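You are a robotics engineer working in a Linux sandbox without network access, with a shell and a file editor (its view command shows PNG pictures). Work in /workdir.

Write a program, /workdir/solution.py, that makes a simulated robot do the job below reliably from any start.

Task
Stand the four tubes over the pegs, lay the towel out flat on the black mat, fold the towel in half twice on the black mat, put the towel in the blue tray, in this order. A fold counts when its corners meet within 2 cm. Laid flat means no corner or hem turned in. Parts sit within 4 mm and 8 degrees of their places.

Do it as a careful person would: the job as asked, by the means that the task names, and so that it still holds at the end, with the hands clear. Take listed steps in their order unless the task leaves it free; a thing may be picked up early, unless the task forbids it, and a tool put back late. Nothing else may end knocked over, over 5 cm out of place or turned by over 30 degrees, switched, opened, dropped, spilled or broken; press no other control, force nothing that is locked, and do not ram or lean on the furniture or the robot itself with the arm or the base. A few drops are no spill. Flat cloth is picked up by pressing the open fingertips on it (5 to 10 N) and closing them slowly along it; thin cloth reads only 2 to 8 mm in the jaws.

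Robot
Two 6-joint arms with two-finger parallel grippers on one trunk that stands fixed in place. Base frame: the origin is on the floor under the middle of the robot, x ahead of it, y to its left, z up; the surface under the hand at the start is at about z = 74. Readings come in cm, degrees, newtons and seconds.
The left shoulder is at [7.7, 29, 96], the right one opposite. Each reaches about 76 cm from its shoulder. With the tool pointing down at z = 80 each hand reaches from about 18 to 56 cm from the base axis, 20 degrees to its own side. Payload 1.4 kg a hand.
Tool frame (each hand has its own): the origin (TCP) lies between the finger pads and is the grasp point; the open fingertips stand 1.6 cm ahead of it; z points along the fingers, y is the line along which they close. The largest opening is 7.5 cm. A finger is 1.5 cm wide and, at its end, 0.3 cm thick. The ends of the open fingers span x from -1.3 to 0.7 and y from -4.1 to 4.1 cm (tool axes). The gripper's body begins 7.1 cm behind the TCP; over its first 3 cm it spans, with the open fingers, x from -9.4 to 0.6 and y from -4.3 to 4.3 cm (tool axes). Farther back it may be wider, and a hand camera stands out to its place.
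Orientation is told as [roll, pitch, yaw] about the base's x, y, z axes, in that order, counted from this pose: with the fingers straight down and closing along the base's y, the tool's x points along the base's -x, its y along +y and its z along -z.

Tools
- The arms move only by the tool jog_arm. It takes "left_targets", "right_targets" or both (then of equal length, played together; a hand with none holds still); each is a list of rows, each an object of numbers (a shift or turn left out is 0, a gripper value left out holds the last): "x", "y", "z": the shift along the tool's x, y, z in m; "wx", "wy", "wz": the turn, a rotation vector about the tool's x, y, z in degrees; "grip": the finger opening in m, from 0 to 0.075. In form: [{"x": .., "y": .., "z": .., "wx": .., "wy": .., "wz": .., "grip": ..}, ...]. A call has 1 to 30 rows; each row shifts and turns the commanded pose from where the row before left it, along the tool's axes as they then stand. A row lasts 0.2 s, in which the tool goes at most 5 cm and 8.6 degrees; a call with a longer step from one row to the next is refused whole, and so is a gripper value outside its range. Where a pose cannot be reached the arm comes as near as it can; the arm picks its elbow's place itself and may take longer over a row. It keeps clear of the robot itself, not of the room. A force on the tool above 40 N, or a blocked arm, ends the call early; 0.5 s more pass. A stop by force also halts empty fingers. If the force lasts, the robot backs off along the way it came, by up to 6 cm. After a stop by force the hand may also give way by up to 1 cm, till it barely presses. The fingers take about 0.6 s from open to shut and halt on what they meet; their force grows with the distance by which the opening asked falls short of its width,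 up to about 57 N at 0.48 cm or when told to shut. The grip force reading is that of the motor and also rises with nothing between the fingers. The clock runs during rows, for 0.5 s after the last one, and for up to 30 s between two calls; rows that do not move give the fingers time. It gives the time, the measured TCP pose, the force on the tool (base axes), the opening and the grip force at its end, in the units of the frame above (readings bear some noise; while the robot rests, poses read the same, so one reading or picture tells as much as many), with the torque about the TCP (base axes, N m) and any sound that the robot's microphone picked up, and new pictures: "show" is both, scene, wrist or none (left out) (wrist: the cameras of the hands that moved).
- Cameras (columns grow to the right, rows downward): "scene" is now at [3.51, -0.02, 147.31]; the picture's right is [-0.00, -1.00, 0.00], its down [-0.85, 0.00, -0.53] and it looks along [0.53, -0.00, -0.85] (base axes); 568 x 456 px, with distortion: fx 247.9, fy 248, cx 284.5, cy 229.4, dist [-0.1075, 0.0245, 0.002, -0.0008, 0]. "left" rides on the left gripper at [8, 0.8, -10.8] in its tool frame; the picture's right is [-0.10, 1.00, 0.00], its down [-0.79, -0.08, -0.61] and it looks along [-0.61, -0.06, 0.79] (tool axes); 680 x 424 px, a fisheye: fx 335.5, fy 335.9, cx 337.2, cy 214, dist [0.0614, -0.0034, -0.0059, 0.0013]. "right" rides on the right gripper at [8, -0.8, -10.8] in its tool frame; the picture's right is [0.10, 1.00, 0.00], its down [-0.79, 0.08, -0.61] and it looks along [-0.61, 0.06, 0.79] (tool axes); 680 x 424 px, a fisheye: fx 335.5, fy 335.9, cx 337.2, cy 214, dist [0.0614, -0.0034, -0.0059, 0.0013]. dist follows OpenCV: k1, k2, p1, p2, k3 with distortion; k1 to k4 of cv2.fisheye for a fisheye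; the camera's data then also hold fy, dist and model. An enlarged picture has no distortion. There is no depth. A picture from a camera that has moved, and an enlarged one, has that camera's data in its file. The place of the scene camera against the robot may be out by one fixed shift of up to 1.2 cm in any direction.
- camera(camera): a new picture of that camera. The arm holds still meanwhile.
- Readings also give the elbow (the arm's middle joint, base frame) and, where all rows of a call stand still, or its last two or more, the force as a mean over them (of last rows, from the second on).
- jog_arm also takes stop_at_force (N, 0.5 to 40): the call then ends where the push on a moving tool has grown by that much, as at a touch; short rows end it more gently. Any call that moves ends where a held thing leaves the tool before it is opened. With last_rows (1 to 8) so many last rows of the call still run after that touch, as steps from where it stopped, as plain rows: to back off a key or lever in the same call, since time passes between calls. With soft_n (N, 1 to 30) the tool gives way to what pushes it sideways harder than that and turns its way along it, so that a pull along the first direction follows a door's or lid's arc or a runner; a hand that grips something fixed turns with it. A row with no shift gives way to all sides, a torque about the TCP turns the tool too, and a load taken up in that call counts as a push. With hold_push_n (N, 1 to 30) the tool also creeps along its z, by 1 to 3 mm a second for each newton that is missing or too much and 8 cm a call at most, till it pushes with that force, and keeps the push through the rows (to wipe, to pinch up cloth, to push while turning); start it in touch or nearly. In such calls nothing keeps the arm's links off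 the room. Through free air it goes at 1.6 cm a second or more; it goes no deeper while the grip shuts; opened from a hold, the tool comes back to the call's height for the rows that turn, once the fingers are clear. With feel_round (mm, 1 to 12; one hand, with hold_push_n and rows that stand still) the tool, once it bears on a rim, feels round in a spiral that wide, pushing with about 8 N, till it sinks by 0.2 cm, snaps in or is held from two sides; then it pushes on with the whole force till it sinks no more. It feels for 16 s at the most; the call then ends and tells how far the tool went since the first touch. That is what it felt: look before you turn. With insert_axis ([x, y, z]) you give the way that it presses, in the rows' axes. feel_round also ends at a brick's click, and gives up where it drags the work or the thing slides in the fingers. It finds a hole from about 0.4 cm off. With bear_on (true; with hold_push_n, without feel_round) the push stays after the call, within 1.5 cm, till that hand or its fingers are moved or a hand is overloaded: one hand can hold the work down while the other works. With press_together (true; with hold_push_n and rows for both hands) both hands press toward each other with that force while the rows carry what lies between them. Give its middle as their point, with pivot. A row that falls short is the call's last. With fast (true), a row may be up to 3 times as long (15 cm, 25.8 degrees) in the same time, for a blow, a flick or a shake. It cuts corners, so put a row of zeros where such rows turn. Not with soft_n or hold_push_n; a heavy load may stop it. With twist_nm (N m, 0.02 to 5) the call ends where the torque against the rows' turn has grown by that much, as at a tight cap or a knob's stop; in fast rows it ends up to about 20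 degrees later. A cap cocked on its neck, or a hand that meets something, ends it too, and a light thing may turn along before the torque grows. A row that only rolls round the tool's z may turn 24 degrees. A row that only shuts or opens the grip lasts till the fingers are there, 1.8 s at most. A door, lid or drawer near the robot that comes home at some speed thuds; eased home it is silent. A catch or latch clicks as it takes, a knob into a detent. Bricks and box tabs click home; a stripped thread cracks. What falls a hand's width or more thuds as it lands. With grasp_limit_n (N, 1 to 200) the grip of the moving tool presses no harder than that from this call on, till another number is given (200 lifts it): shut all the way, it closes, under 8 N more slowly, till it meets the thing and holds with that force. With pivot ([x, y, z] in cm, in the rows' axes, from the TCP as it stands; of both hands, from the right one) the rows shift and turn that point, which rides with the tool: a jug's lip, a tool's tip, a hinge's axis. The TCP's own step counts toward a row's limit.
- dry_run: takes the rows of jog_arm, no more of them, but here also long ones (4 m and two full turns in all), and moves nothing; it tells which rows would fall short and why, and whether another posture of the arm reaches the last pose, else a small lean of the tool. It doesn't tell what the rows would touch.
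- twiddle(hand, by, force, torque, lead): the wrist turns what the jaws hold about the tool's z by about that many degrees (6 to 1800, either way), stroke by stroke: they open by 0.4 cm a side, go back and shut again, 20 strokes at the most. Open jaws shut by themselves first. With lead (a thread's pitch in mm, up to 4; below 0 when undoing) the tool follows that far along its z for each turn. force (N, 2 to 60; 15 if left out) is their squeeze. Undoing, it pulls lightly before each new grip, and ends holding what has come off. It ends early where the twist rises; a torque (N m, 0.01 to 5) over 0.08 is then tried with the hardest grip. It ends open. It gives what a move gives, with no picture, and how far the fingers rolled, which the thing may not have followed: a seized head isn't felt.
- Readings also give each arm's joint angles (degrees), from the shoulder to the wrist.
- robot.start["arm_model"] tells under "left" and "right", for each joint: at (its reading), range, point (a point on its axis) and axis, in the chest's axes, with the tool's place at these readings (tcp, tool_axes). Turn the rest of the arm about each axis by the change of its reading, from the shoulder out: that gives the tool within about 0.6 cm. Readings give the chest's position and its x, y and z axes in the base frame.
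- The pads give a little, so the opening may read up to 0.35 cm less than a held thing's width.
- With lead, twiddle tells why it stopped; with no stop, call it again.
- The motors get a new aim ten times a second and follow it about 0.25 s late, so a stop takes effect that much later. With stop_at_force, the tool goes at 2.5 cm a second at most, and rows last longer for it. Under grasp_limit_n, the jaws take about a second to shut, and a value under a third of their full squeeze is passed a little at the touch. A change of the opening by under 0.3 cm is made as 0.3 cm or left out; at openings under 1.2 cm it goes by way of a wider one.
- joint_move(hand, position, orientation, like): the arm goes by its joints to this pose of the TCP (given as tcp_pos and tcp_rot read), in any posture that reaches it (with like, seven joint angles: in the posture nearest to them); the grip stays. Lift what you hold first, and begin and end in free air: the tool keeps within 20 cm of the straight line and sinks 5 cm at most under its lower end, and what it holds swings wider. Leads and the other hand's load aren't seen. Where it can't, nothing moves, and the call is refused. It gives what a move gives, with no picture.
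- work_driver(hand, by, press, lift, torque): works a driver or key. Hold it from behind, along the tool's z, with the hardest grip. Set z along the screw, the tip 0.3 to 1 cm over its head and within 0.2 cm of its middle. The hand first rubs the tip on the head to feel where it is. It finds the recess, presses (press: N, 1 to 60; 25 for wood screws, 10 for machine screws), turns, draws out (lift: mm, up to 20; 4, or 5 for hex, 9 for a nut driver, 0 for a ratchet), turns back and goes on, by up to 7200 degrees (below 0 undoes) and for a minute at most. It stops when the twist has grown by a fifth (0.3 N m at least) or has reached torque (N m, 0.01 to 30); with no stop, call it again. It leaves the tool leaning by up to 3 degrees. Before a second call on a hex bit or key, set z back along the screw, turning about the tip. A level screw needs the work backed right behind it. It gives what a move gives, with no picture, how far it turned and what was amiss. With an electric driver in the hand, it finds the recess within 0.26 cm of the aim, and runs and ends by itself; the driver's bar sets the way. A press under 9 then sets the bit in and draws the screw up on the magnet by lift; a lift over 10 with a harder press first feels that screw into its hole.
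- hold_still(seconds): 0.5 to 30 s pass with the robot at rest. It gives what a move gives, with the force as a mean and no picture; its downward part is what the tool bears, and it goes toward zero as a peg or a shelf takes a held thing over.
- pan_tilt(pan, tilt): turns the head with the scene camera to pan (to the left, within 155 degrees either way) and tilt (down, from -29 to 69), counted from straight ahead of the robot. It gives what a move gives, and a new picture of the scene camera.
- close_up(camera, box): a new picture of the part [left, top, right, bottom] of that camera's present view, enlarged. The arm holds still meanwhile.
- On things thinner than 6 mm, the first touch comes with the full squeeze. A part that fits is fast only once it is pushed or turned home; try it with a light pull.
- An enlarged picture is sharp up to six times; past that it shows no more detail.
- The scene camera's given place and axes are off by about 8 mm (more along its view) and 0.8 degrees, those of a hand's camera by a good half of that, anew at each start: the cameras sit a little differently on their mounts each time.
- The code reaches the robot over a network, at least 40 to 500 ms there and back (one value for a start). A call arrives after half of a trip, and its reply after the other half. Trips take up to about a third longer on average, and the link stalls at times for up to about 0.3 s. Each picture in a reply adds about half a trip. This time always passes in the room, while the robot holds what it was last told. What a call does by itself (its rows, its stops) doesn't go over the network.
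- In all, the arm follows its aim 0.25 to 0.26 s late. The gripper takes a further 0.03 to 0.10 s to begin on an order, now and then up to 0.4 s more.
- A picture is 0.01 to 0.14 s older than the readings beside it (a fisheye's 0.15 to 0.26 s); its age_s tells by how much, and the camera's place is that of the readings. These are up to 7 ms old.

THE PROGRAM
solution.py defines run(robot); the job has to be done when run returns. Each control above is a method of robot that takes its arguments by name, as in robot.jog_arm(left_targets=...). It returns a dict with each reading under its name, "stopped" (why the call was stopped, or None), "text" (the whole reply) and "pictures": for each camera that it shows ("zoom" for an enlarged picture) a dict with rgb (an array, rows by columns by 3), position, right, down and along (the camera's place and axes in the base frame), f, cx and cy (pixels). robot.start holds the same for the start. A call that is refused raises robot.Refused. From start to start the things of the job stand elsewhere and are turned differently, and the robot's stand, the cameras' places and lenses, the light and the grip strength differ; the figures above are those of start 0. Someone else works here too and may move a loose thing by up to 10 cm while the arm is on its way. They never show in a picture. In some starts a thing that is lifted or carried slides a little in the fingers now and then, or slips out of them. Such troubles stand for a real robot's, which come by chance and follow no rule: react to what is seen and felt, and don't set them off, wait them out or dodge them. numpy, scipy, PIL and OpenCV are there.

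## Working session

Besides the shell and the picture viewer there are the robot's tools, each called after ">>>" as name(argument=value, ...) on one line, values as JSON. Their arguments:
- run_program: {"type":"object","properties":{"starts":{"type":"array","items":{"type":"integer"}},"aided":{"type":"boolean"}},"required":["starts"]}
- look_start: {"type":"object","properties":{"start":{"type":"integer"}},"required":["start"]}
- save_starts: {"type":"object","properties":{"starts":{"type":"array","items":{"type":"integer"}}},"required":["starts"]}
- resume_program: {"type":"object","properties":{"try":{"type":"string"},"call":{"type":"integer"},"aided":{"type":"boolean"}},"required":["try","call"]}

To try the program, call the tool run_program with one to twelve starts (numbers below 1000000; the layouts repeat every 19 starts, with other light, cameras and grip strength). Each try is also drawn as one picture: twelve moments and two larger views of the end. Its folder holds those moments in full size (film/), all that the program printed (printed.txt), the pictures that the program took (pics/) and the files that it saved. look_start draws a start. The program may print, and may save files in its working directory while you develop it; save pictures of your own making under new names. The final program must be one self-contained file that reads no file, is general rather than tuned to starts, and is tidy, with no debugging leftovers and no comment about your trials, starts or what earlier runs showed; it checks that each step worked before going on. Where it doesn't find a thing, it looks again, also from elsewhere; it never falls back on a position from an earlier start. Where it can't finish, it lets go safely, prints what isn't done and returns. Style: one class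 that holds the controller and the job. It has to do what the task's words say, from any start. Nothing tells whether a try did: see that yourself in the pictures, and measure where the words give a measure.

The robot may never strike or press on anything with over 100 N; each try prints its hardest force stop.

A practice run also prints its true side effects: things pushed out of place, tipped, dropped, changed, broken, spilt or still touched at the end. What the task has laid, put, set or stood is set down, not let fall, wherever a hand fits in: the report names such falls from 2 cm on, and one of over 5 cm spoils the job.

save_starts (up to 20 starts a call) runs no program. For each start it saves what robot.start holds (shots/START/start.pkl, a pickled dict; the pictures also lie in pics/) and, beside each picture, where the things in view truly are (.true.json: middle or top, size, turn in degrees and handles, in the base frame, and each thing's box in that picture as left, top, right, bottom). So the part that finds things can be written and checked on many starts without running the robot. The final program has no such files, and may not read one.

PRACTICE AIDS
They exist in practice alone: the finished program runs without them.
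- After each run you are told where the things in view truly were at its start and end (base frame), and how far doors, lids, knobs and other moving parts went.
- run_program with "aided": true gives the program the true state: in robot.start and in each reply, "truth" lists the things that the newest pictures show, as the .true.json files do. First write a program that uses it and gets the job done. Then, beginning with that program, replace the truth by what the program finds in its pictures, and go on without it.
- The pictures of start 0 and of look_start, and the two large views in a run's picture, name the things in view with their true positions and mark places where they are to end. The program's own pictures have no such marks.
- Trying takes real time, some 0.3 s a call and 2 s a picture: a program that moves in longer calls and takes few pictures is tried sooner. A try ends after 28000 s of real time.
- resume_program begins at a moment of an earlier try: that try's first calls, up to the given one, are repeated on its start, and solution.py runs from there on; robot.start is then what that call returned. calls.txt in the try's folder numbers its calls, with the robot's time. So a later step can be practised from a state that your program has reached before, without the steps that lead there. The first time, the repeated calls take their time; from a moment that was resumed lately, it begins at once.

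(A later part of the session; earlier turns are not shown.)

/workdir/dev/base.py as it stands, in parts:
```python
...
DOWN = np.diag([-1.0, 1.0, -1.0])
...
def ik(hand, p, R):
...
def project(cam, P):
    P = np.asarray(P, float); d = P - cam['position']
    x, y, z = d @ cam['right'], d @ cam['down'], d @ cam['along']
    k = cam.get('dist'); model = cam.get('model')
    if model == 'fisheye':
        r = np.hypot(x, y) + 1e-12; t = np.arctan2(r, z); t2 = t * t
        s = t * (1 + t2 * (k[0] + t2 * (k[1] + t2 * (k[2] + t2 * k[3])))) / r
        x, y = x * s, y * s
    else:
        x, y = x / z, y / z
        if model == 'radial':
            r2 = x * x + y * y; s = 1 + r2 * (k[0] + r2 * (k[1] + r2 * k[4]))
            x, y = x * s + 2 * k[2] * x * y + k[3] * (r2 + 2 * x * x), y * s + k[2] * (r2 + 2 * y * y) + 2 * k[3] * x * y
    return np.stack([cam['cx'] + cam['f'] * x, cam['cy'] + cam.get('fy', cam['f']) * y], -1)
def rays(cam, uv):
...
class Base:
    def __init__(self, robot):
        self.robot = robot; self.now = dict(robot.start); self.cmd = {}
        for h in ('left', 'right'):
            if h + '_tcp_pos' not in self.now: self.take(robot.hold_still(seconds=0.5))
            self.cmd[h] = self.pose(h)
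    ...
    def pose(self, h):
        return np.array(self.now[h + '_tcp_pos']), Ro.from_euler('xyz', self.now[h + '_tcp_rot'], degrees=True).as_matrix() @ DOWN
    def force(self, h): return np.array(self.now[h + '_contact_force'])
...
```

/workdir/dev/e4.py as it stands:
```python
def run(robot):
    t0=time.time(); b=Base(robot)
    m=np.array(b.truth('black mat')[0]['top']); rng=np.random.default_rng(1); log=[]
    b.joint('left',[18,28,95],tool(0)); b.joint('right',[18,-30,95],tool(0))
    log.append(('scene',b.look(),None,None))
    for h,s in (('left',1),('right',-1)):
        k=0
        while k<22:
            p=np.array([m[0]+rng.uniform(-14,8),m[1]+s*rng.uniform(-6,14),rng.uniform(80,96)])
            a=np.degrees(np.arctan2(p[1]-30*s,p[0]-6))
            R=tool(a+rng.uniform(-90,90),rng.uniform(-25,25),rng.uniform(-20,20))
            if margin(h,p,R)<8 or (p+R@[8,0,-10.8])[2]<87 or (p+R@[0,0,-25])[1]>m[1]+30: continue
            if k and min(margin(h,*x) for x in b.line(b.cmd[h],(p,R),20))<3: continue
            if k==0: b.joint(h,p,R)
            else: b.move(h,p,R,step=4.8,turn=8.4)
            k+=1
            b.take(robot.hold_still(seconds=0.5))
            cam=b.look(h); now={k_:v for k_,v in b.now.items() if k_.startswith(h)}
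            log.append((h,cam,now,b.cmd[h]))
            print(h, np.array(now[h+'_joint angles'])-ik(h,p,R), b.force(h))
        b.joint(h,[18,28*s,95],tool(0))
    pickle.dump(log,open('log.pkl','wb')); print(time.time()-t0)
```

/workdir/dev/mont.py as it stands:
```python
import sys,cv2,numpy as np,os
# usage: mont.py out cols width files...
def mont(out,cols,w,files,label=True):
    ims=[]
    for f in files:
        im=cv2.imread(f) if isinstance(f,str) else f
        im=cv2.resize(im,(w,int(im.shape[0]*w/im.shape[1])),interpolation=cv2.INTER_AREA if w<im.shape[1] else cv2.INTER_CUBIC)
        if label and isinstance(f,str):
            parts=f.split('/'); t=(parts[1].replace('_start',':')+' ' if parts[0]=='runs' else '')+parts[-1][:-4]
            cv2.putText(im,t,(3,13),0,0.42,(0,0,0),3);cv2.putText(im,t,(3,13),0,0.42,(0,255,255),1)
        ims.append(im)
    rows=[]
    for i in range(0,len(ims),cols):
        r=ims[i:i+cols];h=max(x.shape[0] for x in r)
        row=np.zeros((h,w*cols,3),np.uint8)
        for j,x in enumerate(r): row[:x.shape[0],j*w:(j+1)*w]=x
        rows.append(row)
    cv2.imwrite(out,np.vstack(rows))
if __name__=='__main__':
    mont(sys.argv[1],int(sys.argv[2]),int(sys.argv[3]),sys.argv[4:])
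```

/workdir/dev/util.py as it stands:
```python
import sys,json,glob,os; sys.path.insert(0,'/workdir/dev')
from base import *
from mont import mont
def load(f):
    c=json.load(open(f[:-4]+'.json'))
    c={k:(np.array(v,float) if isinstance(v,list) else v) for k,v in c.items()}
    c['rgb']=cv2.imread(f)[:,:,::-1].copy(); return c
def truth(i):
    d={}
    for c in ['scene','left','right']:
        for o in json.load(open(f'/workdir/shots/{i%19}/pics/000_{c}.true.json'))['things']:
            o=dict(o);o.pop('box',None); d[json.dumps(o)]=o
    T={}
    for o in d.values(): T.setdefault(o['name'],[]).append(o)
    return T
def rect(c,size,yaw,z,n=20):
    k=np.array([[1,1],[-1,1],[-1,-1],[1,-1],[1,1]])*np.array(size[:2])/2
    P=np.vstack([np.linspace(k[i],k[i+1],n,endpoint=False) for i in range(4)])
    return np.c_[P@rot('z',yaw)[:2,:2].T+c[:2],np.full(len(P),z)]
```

```bash
cd /workdir; cat > dev/t_loc.py <<'E'
from util import *
from scipy.optimize import least_squares
from scipy.ndimage import map_coordinates
def moved(cam,x,about=None):
    c=dict(cam);R=Ro.from_rotvec(x[3:]).as_matrix(); a=cam['position'] if about is None else about
    c['position']=a+R@(cam['position']-a)+x[:3]
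    for k in('right','down','along'): c[k]=R@cam[k]
    return c
GR=np.array([[60,424],[90,310],[170,205],[240,150],[275,150],[270,320],[400,320],[400,150],[445,150],[520,205],[600,310],[620,424]])
def edgepts(cam,mask=True):
    im=cv2.GaussianBlur(cam['rgb'].astype(np.float32),(0,0),1.0)+4
    r,g,b=im.transpose(2,0,1); gr=np.log(g/r); gb=np.log(g/b)
    green=(gr>0.2)&(gb>0.05); dark=(np.abs(gr)<0.17)&(gb<0.13)&(g<115)
    k=np.ones((3,3),np.uint8)
    green=cv2.morphologyEx(green.astype(np.uint8),cv2.MORPH_OPEN,k); dark=cv2.morphologyEx(dark.astype(np.uint8),cv2.MORPH_OPEN,k)
    near=cv2.dilate(green,k,iterations=3)&cv2.dilate(dark,k,iterations=3)
    if mask: cv2.fillPoly(near,[GR],0)
    near[:4]=0;near[-4:]=0;near[:,:4]=0;near[:,-4:]=0
    f=g-r
    gx=cv2.Sobel(f,cv2.CV_32F,1,0)/8;gy=cv2.Sobel(f,cv2.CV_32F,0,1)/8;m=np.hypot(gx,gy)
    v,u=np.nonzero(near&(m>2)); n=np.c_[gx[v,u],gy[v,u]]/m[v,u,None]
    a=map_coordinates(m,[v-n[:,1],u-n[:,0]],order=1);c=map_coordinates(m,[v+n[:,1],u+n[:,0]],order=1);b_=m[v,u]
    ok=(b_>a)&(b_>=c); s=0.5*(a-c)/(a-2*b_+c-1e-9)
    return (np.c_[u,v]+n*s[:,None])[ok],n[ok]
def locate(cam,m,tcp):
    uv,n=edgepts(cam,tcp is not None)
    d=rays(cam,uv); d2=rays(cam,uv+n)
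    c=np.array(m['top']); hx,hy=m['size'][1]/2,m['size'][0]/2
    K=c+np.array([[hx,hy,0],[-hx,hy,0],[-hx,-hy,0],[hx,-hy,0]])
    about=cam['position'] if tcp is None else tcp
    def geo(x):
        R=Ro.from_rotvec(x[3:]).as_matrix(); o=about+R@(cam['position']-about)+x[:3]
        N=np.cross(K-o,np.roll(K,-1,0)-o); N/=np.linalg.norm(N,axis=1)[:,None]
        return (d@R.T)@N.T*cam['f'],((d2-d)@R.T)@N.T*cam['f'],o,R
    x=np.zeros(6)
    for tol in [45,30,20,12,6,3,2,2]:
        e,al,o,R=geo(x); D=d@R.T; P=o+D*((c[2]-o[2])/D[:,2])[:,None]
        ins=(np.abs(P[:,0]-c[0])<hx+tol/5+.5)&(np.abs(P[:,1]-c[1])<hy+tol/5+.5)&(D[:,2]<0)
        cost=np.where(al>0.75,np.abs(e),999); j=cost.argmin(1); ok=(cost.min(1)<tol)&ins
        i=np.nonzero(ok)[0]
        x=least_squares(lambda x:np.r_[geo(x)[0][i,j[i]]/3,x[:3]/0.8,x[3:]/0.08],x,loss='soft_l1',f_scale=1).x
    e=geo(x)[0][i,j[i]]
    return x,np.bincount(j[i],minlength=4),e.std(),uv,i
if __name__=='__main__':
  out={}
  for s in [1,3,6]:
    log=pickle.load(open(f'runs/008_start{s}/log.pkl','rb')); m=truth(s)['black mat'][0]; out[s]=[]; ims=[]
    for h,cam,now,cmd in log:
        tcp=None if now is None else np.array(now[h+'_tcp_pos'])
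        x,cnt,e,uv,i=locate(cam,m,tcp)
        out[s].append((h,x,cnt,e,now,{k:v for k,v in cam.items() if k!='rgb'},uv[i]))
        if now is not None:
            R=Ro.from_euler('xyz',now[h+'_tcp_rot'],degrees=True).as_matrix()@DOWN
            if s==3 and (cnt>25).sum()>2: print(s,h,x[:3],'rot',np.degrees(x[3:]),'tool',np.degrees(R.T@x[3:]),cnt,round(e,2))
        else: print(s,h,x[:3],np.degrees(x[3:]),cnt,e)
  pickle.dump(out,open('dev/loc.pkl','wb'))
E
python3 dev/t_loc.py
```

```text
1 scene [ 0.56 -0.13 -1.61] [ 0.43 -0.42  0.12] [ 58   0  53 129] 0.17045017823055686
3 scene [ 0.19 -0.09 -0.57] [0.24 0.93 0.77] [119  22 121 144] 0.13280813777473047
3 left [-0.09 -0.2   0.55] rot [-2.81 -5.62  0.78] tool [ 6.21 -1.23  0.22] [143  79   0 103] 0.19
3 left [-1.05 -1.8   0.53] rot [-4.81 -2.16  0.34] tool [ 4.76 -1.26 -1.91] [175   0  44  56] 0.16
3 left [-0.65 -0.82  1.24] rot [-5.36 -1.89 -0.71] tool [ 4.84 -3.03 -0.36] [43  0 49 85] 0.26
3 left [-0.41 -0.25  0.15] rot [-2.68 -4.48  1.17] tool [ 4.87 -1.97  1.03] [124  81   0  67] 0.22
3 right [ 0.21 -1.64 -0.03] rot [-4.12  1.12 -3.81] tool [-2.26  3.33  4.07] [163 123   0 143] 0.11
3 right [ 0.45 -1.88  0.06] rot [-2.52 -1.13 -3.92] tool [-0.28  3.67  3.08] [ 71  56   0 130] 0.13
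3 right [-0.17 -1.29  0.33] rot [-4.42  1.   -3.22] tool [0.1  3.43 4.38] [ 56 210   0 163] 0.1
3 right [-0.09 -0.83  0.41] rot [-3.82 -0.03 -3.79] tool [2.71 2.05 4.17] [ 45 108  85  64] 0.12
3 right [ 0.56 -1.82  0.31] rot [-4.    0.16 -3.89] tool [-1.54  3.29  4.24] [155 211  19 153] 0.11
3 right [-0.11 -0.2   0.17] rot [-4.2   0.97 -3.51] tool [ 3.55 -0.25  4.28] [162  83   0  31] 0.09
3 right [-0.02 -1.2   0.43] rot [-3.67 -0.37 -4.05] tool [2.56 2.41 4.2 ] [ 32  81  96 197] 0.13
3 right [ 0.02 -1.35  0.28] rot [-2.19 -1.43 -3.89] tool [2.28 2.49 3.25] [  0  81  88 164] 0.11
3 right [-0.01 -1.19  0.42] rot [-3.97 -1.38 -3.37] tool [2.47 2.73 3.93] [  0  49 107 201] 0.1
3 right [ 0.11 -1.07  0.51] rot [-2.65 -2.53 -3.29] tool [2.7  2.18 3.48] [  0  40 113 138] 0.12
3 right [ 0.24 -1.53  0.39] rot [-3.02 -0.19 -3.76] tool [-1.7   3.1   3.28] [ 38 102  11 204] 0.1
3 right [-0.82 -0.15 -0.43] rot [-1.33  1.87 -4.04] tool [2.95 0.61 3.53] [123   0 155 180] 0.11
3 right [ 0.13 -1.68 -0.62] rot [-2.38  0.69 -4.33] tool [0.78 3.57 3.4 ] [135  77   0 126] 0.11
3 right [-0.71 -0.71 -0.24] rot [-1.6   0.65 -3.94] tool [1.95 2.16 3.16] [132 154 118 198] 0.1
3 right [-0.02 -1.21  0.29] rot [-2.43 -1.19 -3.72] tool [2.6  2.21 3.09] [  0  73 106 143] 0.11
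3 right [-0.23 -1.47 -0.25] rot [-3.01  2.02 -3.98] tool [-1.43  3.28  4.01] [ 83 206   0 163] 0.1
3 right [-0.07 -1.31  0.27] rot [-2.83 -2.03 -3.68] tool [2.03 2.7  3.77] [  0  64 113 184] 0.09
6 scene [ 0.33 -0.06 -1.56] [-0.35  0.67 -0.06] [116  24 106 142] 0.13909796281765502
numpy/_core/_methods.py:222: RuntimeWarning: Degrees of freedom <= 0 for slice
  ret = _var(a, axis=axis, dtype=dtype, out=out, ddof=ddof,
numpy/_core/_methods.py:180: RuntimeWarning: invalid value encountered in divide
  arrmean = um.true_divide(arrmean, div, out=arrmean,
numpy/_core/_methods.py:214: RuntimeWarning: invalid value encountered in scalar divide
  ret = ret.dtype.type(ret / rcount)
```

```bash
cd /workdir; cat > dev/t_cal.py <<'E'
from util import *
from scipy.optimize import least_squares
out=pickle.load(open('dev/loc.pkl','rb'))
P0=np.array([[0,0,0],[2,0,0],[2,0,26.4],[26.5,0,32.4],[26.5,0,25],[26.5,0,21.5]]);A0=np.array([[0,0,1],[0,1,0],[0,1,0],[0,1,0],[-1,0,0],[0,0,-1.]])
T0=np.array([22.1,0,8.37])
def fk(h,q):
    s=-1 if h=='left' else 1
    d=np.radians([s*q[0],q[1],q[3]-90,q[4]-90,s*(q[5]-90),s*q[6]])
    R=np.eye(3);t=np.zeros(3);P=[];A=[];F=[]
    for i in range(6):
        P.append(R@P0[i]+t);A.append(R@A0[i])
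        r=Ro.from_rotvec(A0[i]*d[i]).as_matrix(); t=t+R@(P0[i]-r@P0[i]); R=R@r; F.append((R,t))
    b=np.array([6,-30*s,96.])
    coms=[(1,[2,0,13],1.4),(2,[14,0,31],1.0),(3,[27,0,29],0.45),(4,[26.5,0,23],0.4),(5,[25.5,0,17],0.8)]
    tau=np.zeros(6)
    for l,c,m in coms:
        c=F[l][0]@c+F[l][1]
        for j in range(l+1): tau[j]+=np.cross((c-P[j])/100,[0,0,-9.81*m])@A[j]
    return np.array(P)+b,np.array(A),R@T0+t+b,R@DOWN,tau
for s in [1,3,6]:
  log=pickle.load(open(f'runs/008_start{s}/log.pkl','rb'))
  for h in ['left','right']:
    D=[]
    for (hh,x,cnt,e,now,cam,uv),l in zip(out[s],log):
        if hh!=h or (cnt>40).sum()<3 or e>0.3: continue
        q=np.array(now[h+'_joint angles']); P,A,t,R,tau=fk(h,q)
        sg=-1 if h=='left' else 1
        lag=(q-ik(h,*l[3]))[[0,1,3,4,5,6]]*[sg,1,1,1,sg,sg]
        D.append((x,P,A,t,R,tau,lag))
    if len(D)<7: print(s,h,len(D)); continue
    for name in ['off','off+mount','off+mount+flex','off+mount+flex+sgn','off+mount+flex+lag','off+mount+flex+base','off+mount+flex+sgn+lag+base']:
        X=[];Y=[]
        for x,P,A,t,R,tau,lag in D:
            J=np.vstack([np.cross(A,t-P).T,A.T])*np.pi/180
            cols=[J*3]
            if 'mount' in name:
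                c=R@[8,0,-10.8]
                cols+=[np.vstack([R,np.zeros((3,3))])*0.3, np.vstack([np.cross(R.T,-c).T,R])*np.radians(0.4)]
            if 'flex' in name: cols+=[J*tau*np.array([0,.2,.2,1,1,1])]
            if 'sgn' in name: cols+=[J*np.tanh(tau/0.03)*0.7]
            if 'lag' in name: cols+=[J*np.sign(lag)*0.5]
            if 'base' in name: cols+=[np.vstack([np.eye(3),np.zeros((3,3))])*0.5, np.vstack([np.cross(np.eye(3),t-P[0]).T,np.eye(3)])*np.radians(1)]
            X.append(np.hstack(cols));Y.append(x)
        W=np.tile([1/.1]*3+[1/np.radians(.3)]*3,len(D));X=np.vstack(X);Y=np.concatenate(Y)
        Xw=X*W[:,None];th=np.linalg.solve(Xw.T@Xw+np.eye(X.shape[1]),Xw.T@(Y*W))
        r=(Y-X@th).reshape(-1,6)
        print(s,h,len(D),name.ljust(28),r[:,:3].std(0),np.degrees(r[:,3:]).std(0),'off',th[:6]*3, th[12:] if name.endswith('flex+sgn') else '')
E
python3 dev/t_cal.py
```

```text
1 left 0
1 right 9 off                          [0.09 0.16 0.09] [0.33 0.21 0.16] off [ 0.25 -0.97  1.46 -1.26 -0.25  1.09] 
1 right 9 off+mount                    [0.08 0.07 0.09] [0.17 0.15 0.16] off [ 0.13 -0.78  1.15 -1.4  -0.1   0.99] 
1 right 9 off+mount+flex               [0.06 0.06 0.06] [0.17 0.17 0.16] off [ 0.12 -1.52  0.65 -1.23 -0.1   0.99] 
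1 right 9 off+mount+flex+sgn           [0.05 0.04 0.06] [0.2  0.16 0.15] off [ 0.13 -1.47  0.65 -1.1  -0.14  0.98] [ 0.    0.34  0.39  0.04 -0.08  0.    0.   -0.11  0.05  0.03  0.38  0.03]
1 right 9 off+mount+flex+lag           [0.06 0.04 0.04] [0.17 0.15 0.14] off [ 0.14 -1.44  0.84 -1.33 -0.12  0.98] 
1 right 9 off+mount+flex+base          [0.04 0.05 0.04] [0.11 0.15 0.16] off [-0.02 -0.57 -0.   -1.06 -0.3   0.89] 
1 right 9 off+mount+flex+sgn+lag+base  [0.04 0.03 0.04] [0.12 0.12 0.13] off [ 0.01 -0.5   0.11 -1.13 -0.38  0.89] 
3 left 4
3 right 14 off                          [0.33 0.33 0.18] [0.31 0.48 0.28] off [-0.38 -0.11  0.16  1.91  2.74  3.38] 
3 right 14 off+mount                    [0.21 0.23 0.21] [0.23 0.5  0.26] off [-0.07  0.5  -0.73  1.78  2.79  3.6 ] 
3 right 14 off+mount+flex               [0.15 0.2  0.13] [0.4  0.4  0.26] off [ 0.01  2.14 -1.71  2.14  2.97  3.71] 
3 right 14 off+mount+flex+sgn           [0.16 0.19 0.13] [0.4  0.39 0.23] off [ 0.02  1.96 -1.81  2.2   2.95  3.76] [ 0.   -0.65  0.49  0.41 -1.31 -0.01  0.    0.15 -0.14  0.29  0.03 -0.33]
3 right 14 off+mount+flex+lag           [0.09 0.15 0.11] [0.34 0.44 0.22] off [-0.08  2.15 -1.79  2.21  2.99  3.61] 
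3 right 14 off+mount+flex+base          [0.12 0.11 0.11] [0.13 0.33 0.18] off [ 0.42 -0.67  1.05  1.67  2.39  4.23] 
3 right 14 off+mount+flex+sgn+lag+base  [0.06 0.05 0.09] [0.12 0.34 0.1 ] off [ 0.29 -0.21  0.53  1.92  2.39  4.09] 
6 left 15 off                          [0.4  0.35 0.18] [0.32 0.32 0.22] off [-1.38  0.9  -0.1  -2.43 -1.9   4.34] 
6 left 15 off+mount                    [0.13 0.2  0.08] [0.3 0.2 0.2] off [-1.39 -0.01  0.84 -2.05 -1.83  4.29] 
6 left 15 off+mount+flex               [0.13 0.19 0.08] [0.28 0.2  0.2 ] off [-1.4  -0.38  0.44 -2.02 -1.84  4.28] 
6 left 15 off+mount+flex+sgn           [0.13 0.19 0.08] [0.29 0.22 0.2 ] off [-1.4  -0.34  0.39 -2.01 -1.85  4.27] [ 0.    0.11  0.39  0.16  0.63  0.    0.   -0.03  0.03  0.09 -0.21  0.04]
6 left 15 off+mount+flex+lag           [0.12 0.15 0.07] [0.26 0.16 0.11] off [-1.43 -0.65  0.56 -2.15 -1.85  4.25] 
6 left 15 off+mount+flex+base          [0.06 0.15 0.06] [0.23 0.12 0.2 ] off [-0.18 -1.3   0.93 -1.25 -1.23  5.34] 
6 left 15 off+mount+flex+sgn+lag+base  [0.05 0.11 0.05] [0.2  0.09 0.11] off [-0.39 -1.18  0.86 -1.25 -1.34  5.12] 
6 right 16 off                          [0.26 0.16 0.13] [0.23 0.24 0.22] off [ 1.73 -1.61  2.21 -2.41  3.51  0.85] 
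6 right 16 off+mount                    [0.13 0.15 0.12] [0.25 0.22 0.21] off [ 1.94 -1.03  2.57 -3.45  3.39  0.99] 
6 right 16 off+mount+flex               [0.13 0.14 0.09] [0.24 0.19 0.2 ] off [ 1.95 -2.2   2.9  -3.19  3.48  1.  ] 
6 right 16 off+mount+flex+sgn           [0.13 0.13 0.09] [0.26 0.15 0.2 ] off [ 1.95 -2.11  2.77 -3.13  3.48  0.96] [ 0.    0.42 -0.54  0.38  0.04  0.01  0.   -0.16  0.22  0.18  0.32  0.27]
6 right 16 off+mount+flex+lag           [0.1  0.11 0.08] [0.2  0.17 0.1 ] off [ 1.88 -2.61  2.9  -3.14  3.48  0.96] 
6 right 16 off+mount+flex+base          [0.12 0.12 0.06] [0.18 0.19 0.19] off [ 1.43  0.27  0.96 -2.41  3.34  0.69] 
6 right 16 off+mount+flex+sgn+lag+base  [0.08 0.08 0.05] [0.12 0.16 0.08] off [ 1.19  0.17  0.64 -2.38  3.21  0.48] 
```

```bash
cd /workdir; cat > dev/t_k.py <<'E'
from util import *
import importlib.util,io,contextlib
src=open('dev/t_cal.py').read().split('for s in [1,3,6]')[0]; exec(src)
for s in [1,3,6]:
  log=pickle.load(open(f'runs/008_start{s}/log.pkl','rb'))
  for h in ['left','right']:
    T=[];L=[];G=[]
    for hh,cam,now,cmd in log:
        if hh!=h: continue
        q=np.array(now[h+'_joint angles']); P,A,t,R,tau=fk(h,q); sg=-1 if h=='left' else 1
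        Rm=Ro.from_euler('xyz',now[h+'_tcp_rot'],degrees=True).as_matrix()@DOWN
        lag=(ik(h,now[h+'_tcp_pos'],Rm)-ik(h,*cmd))[[0,1,3,4,5,6]]*[sg,1,1,1,sg,sg]
        T.append(np.cross(A,t-P)@np.array(now[h+'_mean force'])/100+A@now[h+'_wrist_torque']);L.append(np.radians(lag));G.append(tau)
    T=np.array(T);L=np.array(L);G=np.array(G)
    print(s,h,'K',(T*L).sum(0)/(L*L).sum(0),'res',(T-L*(T*L).sum(0)/(L*L).sum(0)).std(0))
    print('     lag+',np.array([np.degrees(np.percentile(L[:,j],80)) for j in range(6)]),'lag-',np.array([np.degrees(np.percentile(L[:,j],20)) for j in range(6)]))
E
python3 dev/t_k.py
python3 - <<'E'
import sys; sys.path.insert(0,'/workdir/dev')
from util import *
for s in range(19):
    T=truth(s);m=T['black mat'][0];o=[]
    for c in ['scene','left','right']:
        cam=load(f'/workdir/shots/{s}/pics/000_{c}.png');im=cam['rgb'].astype(float)+3
        def samp(P):
            uv=project(cam,P).round().astype(int);ok=(uv>=0).all(1)&(uv[:,0]<im.shape[1])&(uv[:,1]<im.shape[0]);return im[uv[ok,1],uv[ok,0]]
        a=samp(rect(m['top'],[25,20],-90,74.3));g=samp(rect(m['top'],[48,42],-90,74))
        g=g[np.log(g[:,1]/g[:,0])>np.median(np.log(a[:,1]/a[:,0]))+0.2]
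        f=lambda a:'%3d %5.2f %5.2f'%(np.median(a[:,1]),np.median(np.log(a[:,1]/a[:,0])),np.median(np.log(a[:,1]/a[:,2]))) if len(a) else '-'
        o.append(f(a)+' / '+f(g))
    print(s,' || '.join(o))
E
```

```text
1 left K [  -3.33  -20.15  162.29 -114.13    6.65   -3.07] res [0.58 0.76 1.28 1.68 0.18 0.24]
     lag+ [0.42 1.82 0.61 0.71 0.86 0.78] lag- [-0.25 -0.76 -0.91 -0.32 -0.83 -0.54]
1 right K [ -1.63 -31.54 137.26 -23.88   6.68   8.17] res [0.41 0.58 1.48 1.78 0.12 0.2 ]
     lag+ [0.18 1.2  0.8  0.84 0.65 0.55] lag- [-0.39 -1.16 -0.5  -0.82 -0.91 -0.82]
3 left K [ 30.87 -23.28 140.29 -65.48   2.84  -1.26] res [0.56 1.04 1.77 1.94 0.17 0.25]
     lag+ [0.28 1.58 0.87 1.04 0.85 0.81] lag- [-0.37 -1.04 -0.93  0.02 -1.11 -0.82]
3 right K [ 59.1  -34.13 147.2  -54.86   2.53  13.56] res [0.49 0.73 1.22 1.68 0.21 0.27]
     lag+ [0.4  1.18 0.93 0.78 0.72 1.01] lag- [-0.29 -1.18 -0.75 -0.91 -0.89 -0.52]
6 left K [ -18.14  -33.98  160.18 -116.03    6.96    2.48] res [0.64 0.92 1.38 2.04 0.2  0.3 ]
     lag+ [0.23 1.73 0.97 0.79 0.91 0.93] lag- [-0.3  -0.93 -0.8  -0.32 -1.14 -0.72]
6 right K [ 21.34 -31.42 167.32 -68.91   8.24  10.24] res [0.58 0.77 1.32 2.02 0.18 0.26]
     lag+ [0.39 1.81 0.75 0.91 0.92 0.83] lag- [-0.36 -1.05 -0.87 -0.29 -1.02 -0.99]
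0  71 -0.04  0.00 / 112  0.21  0.17 ||  88 -0.01 -0.01 / 137  0.23  0.16 ||  87 -0.07  0.08 / 131  0.17  0.24
1  60 -0.02 -0.04 / 100  0.23  0.12 ||  64 -0.06  0.01 /  74  0.35 -0.32 ||  61 -0.04 -0.03 /  94  0.20  0.12
2  69 -0.09  0.07 / 111  0.16  0.24 ||  77 -0.03  0.03 / 118  0.21  0.19 ||  76 -0.07  0.08 / 123  0.16  0.24
3  64  0.01 -0.04 / 104  0.25  0.11 ||  64 -0.06 -0.01 / 107  0.18  0.15 ||  67 -0.04 -0.03 / 112  0.20  0.13
4  75  0.02 -0.02 / 125  0.25  0.14 ||  63  0.00 -0.02 / 103  0.23  0.15 ||  76 -0.02 -0.01 / 116  0.20  0.15
5  60 -0.02  0.00 / 104  0.22  0.17 ||  52 -0.08  0.06 /  91  0.18  0.19 ||  61 -0.05  0.03 /  97  0.21  0.18
6  55  0.00  0.00 /  72  0.23  0.14 ||  57  0.02  0.02 /  93  0.25  0.18 ||  55  0.00  0.00 /  79  0.24  0.18
7  50  0.02 -0.02 /  73  0.23  0.12 ||  61 -0.03  0.03 /  97  0.20  0.19 ||  68 -0.06  0.03 / 107  0.18  0.19
8  58 -0.08  0.06 /  86  0.14  0.20 ||  72 -0.09  0.04 / 119  0.14  0.20 ||  56 -0.06  0.06 /  85  0.19  0.23
9  74  0.06 -0.04 / 119  0.30  0.12 ||  72  0.04 -0.01 / 114  0.28  0.14 ||  70  0.02 -0.05 / 110  0.25  0.12
10  68  0.00  0.01 / 113  0.24  0.18 ||  72 -0.05  0.03 / 114  0.19  0.17 ||  65 -0.01  0.01 / 104  0.23  0.17
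11  47 -0.04  0.03 /  90  0.20  0.18 ||  72 -0.01  0.01 / 119  0.22  0.17 ||  47 -0.02  0.04 /  84  0.22  0.18
12  61 -0.03  0.05 / 103  0.20  0.20 ||  58 -0.02  0.04 /  95  0.22  0.19 ||  66 -0.05  0.02 / 106  0.18  0.19
13  71  0.03 -0.04 / 115  0.27  0.13 ||  83  0.03 -0.02 / 132  0.27  0.14 ||  73  0.00  0.01 / 109  0.23  0.18
14  64  0.01  0.00 / 103  0.25  0.16 ||  71  0.00  0.00 / 110  0.23  0.16 ||  65 -0.02  0.04 / 101  0.21  0.21
15  57 -0.03 -0.03 /  94  0.21  0.13 ||  57  0.00 -0.04 /  90  0.23  0.13 ||  61 -0.05 -0.05 /  94  0.19  0.11
16  64  0.01  0.00 /  92  0.25  0.15 ||  55 -0.02  0.03 /  90  0.25  0.16 ||  73 -0.04  0.03 /  97  0.21  0.18
17  63 -0.05 -0.02 / 107  0.19  0.15 ||  54  0.00 -0.02 /  95  0.24  0.12 ||  54 -0.02 -0.07 /  98  0.23  0.10
18  49 -0.05  0.02 /  72  0.19  0.16 ||  66 -0.01  0.00 / 114  0.22  0.15 ||  52  0.00 -0.02 /  79  0.24  0.13
```

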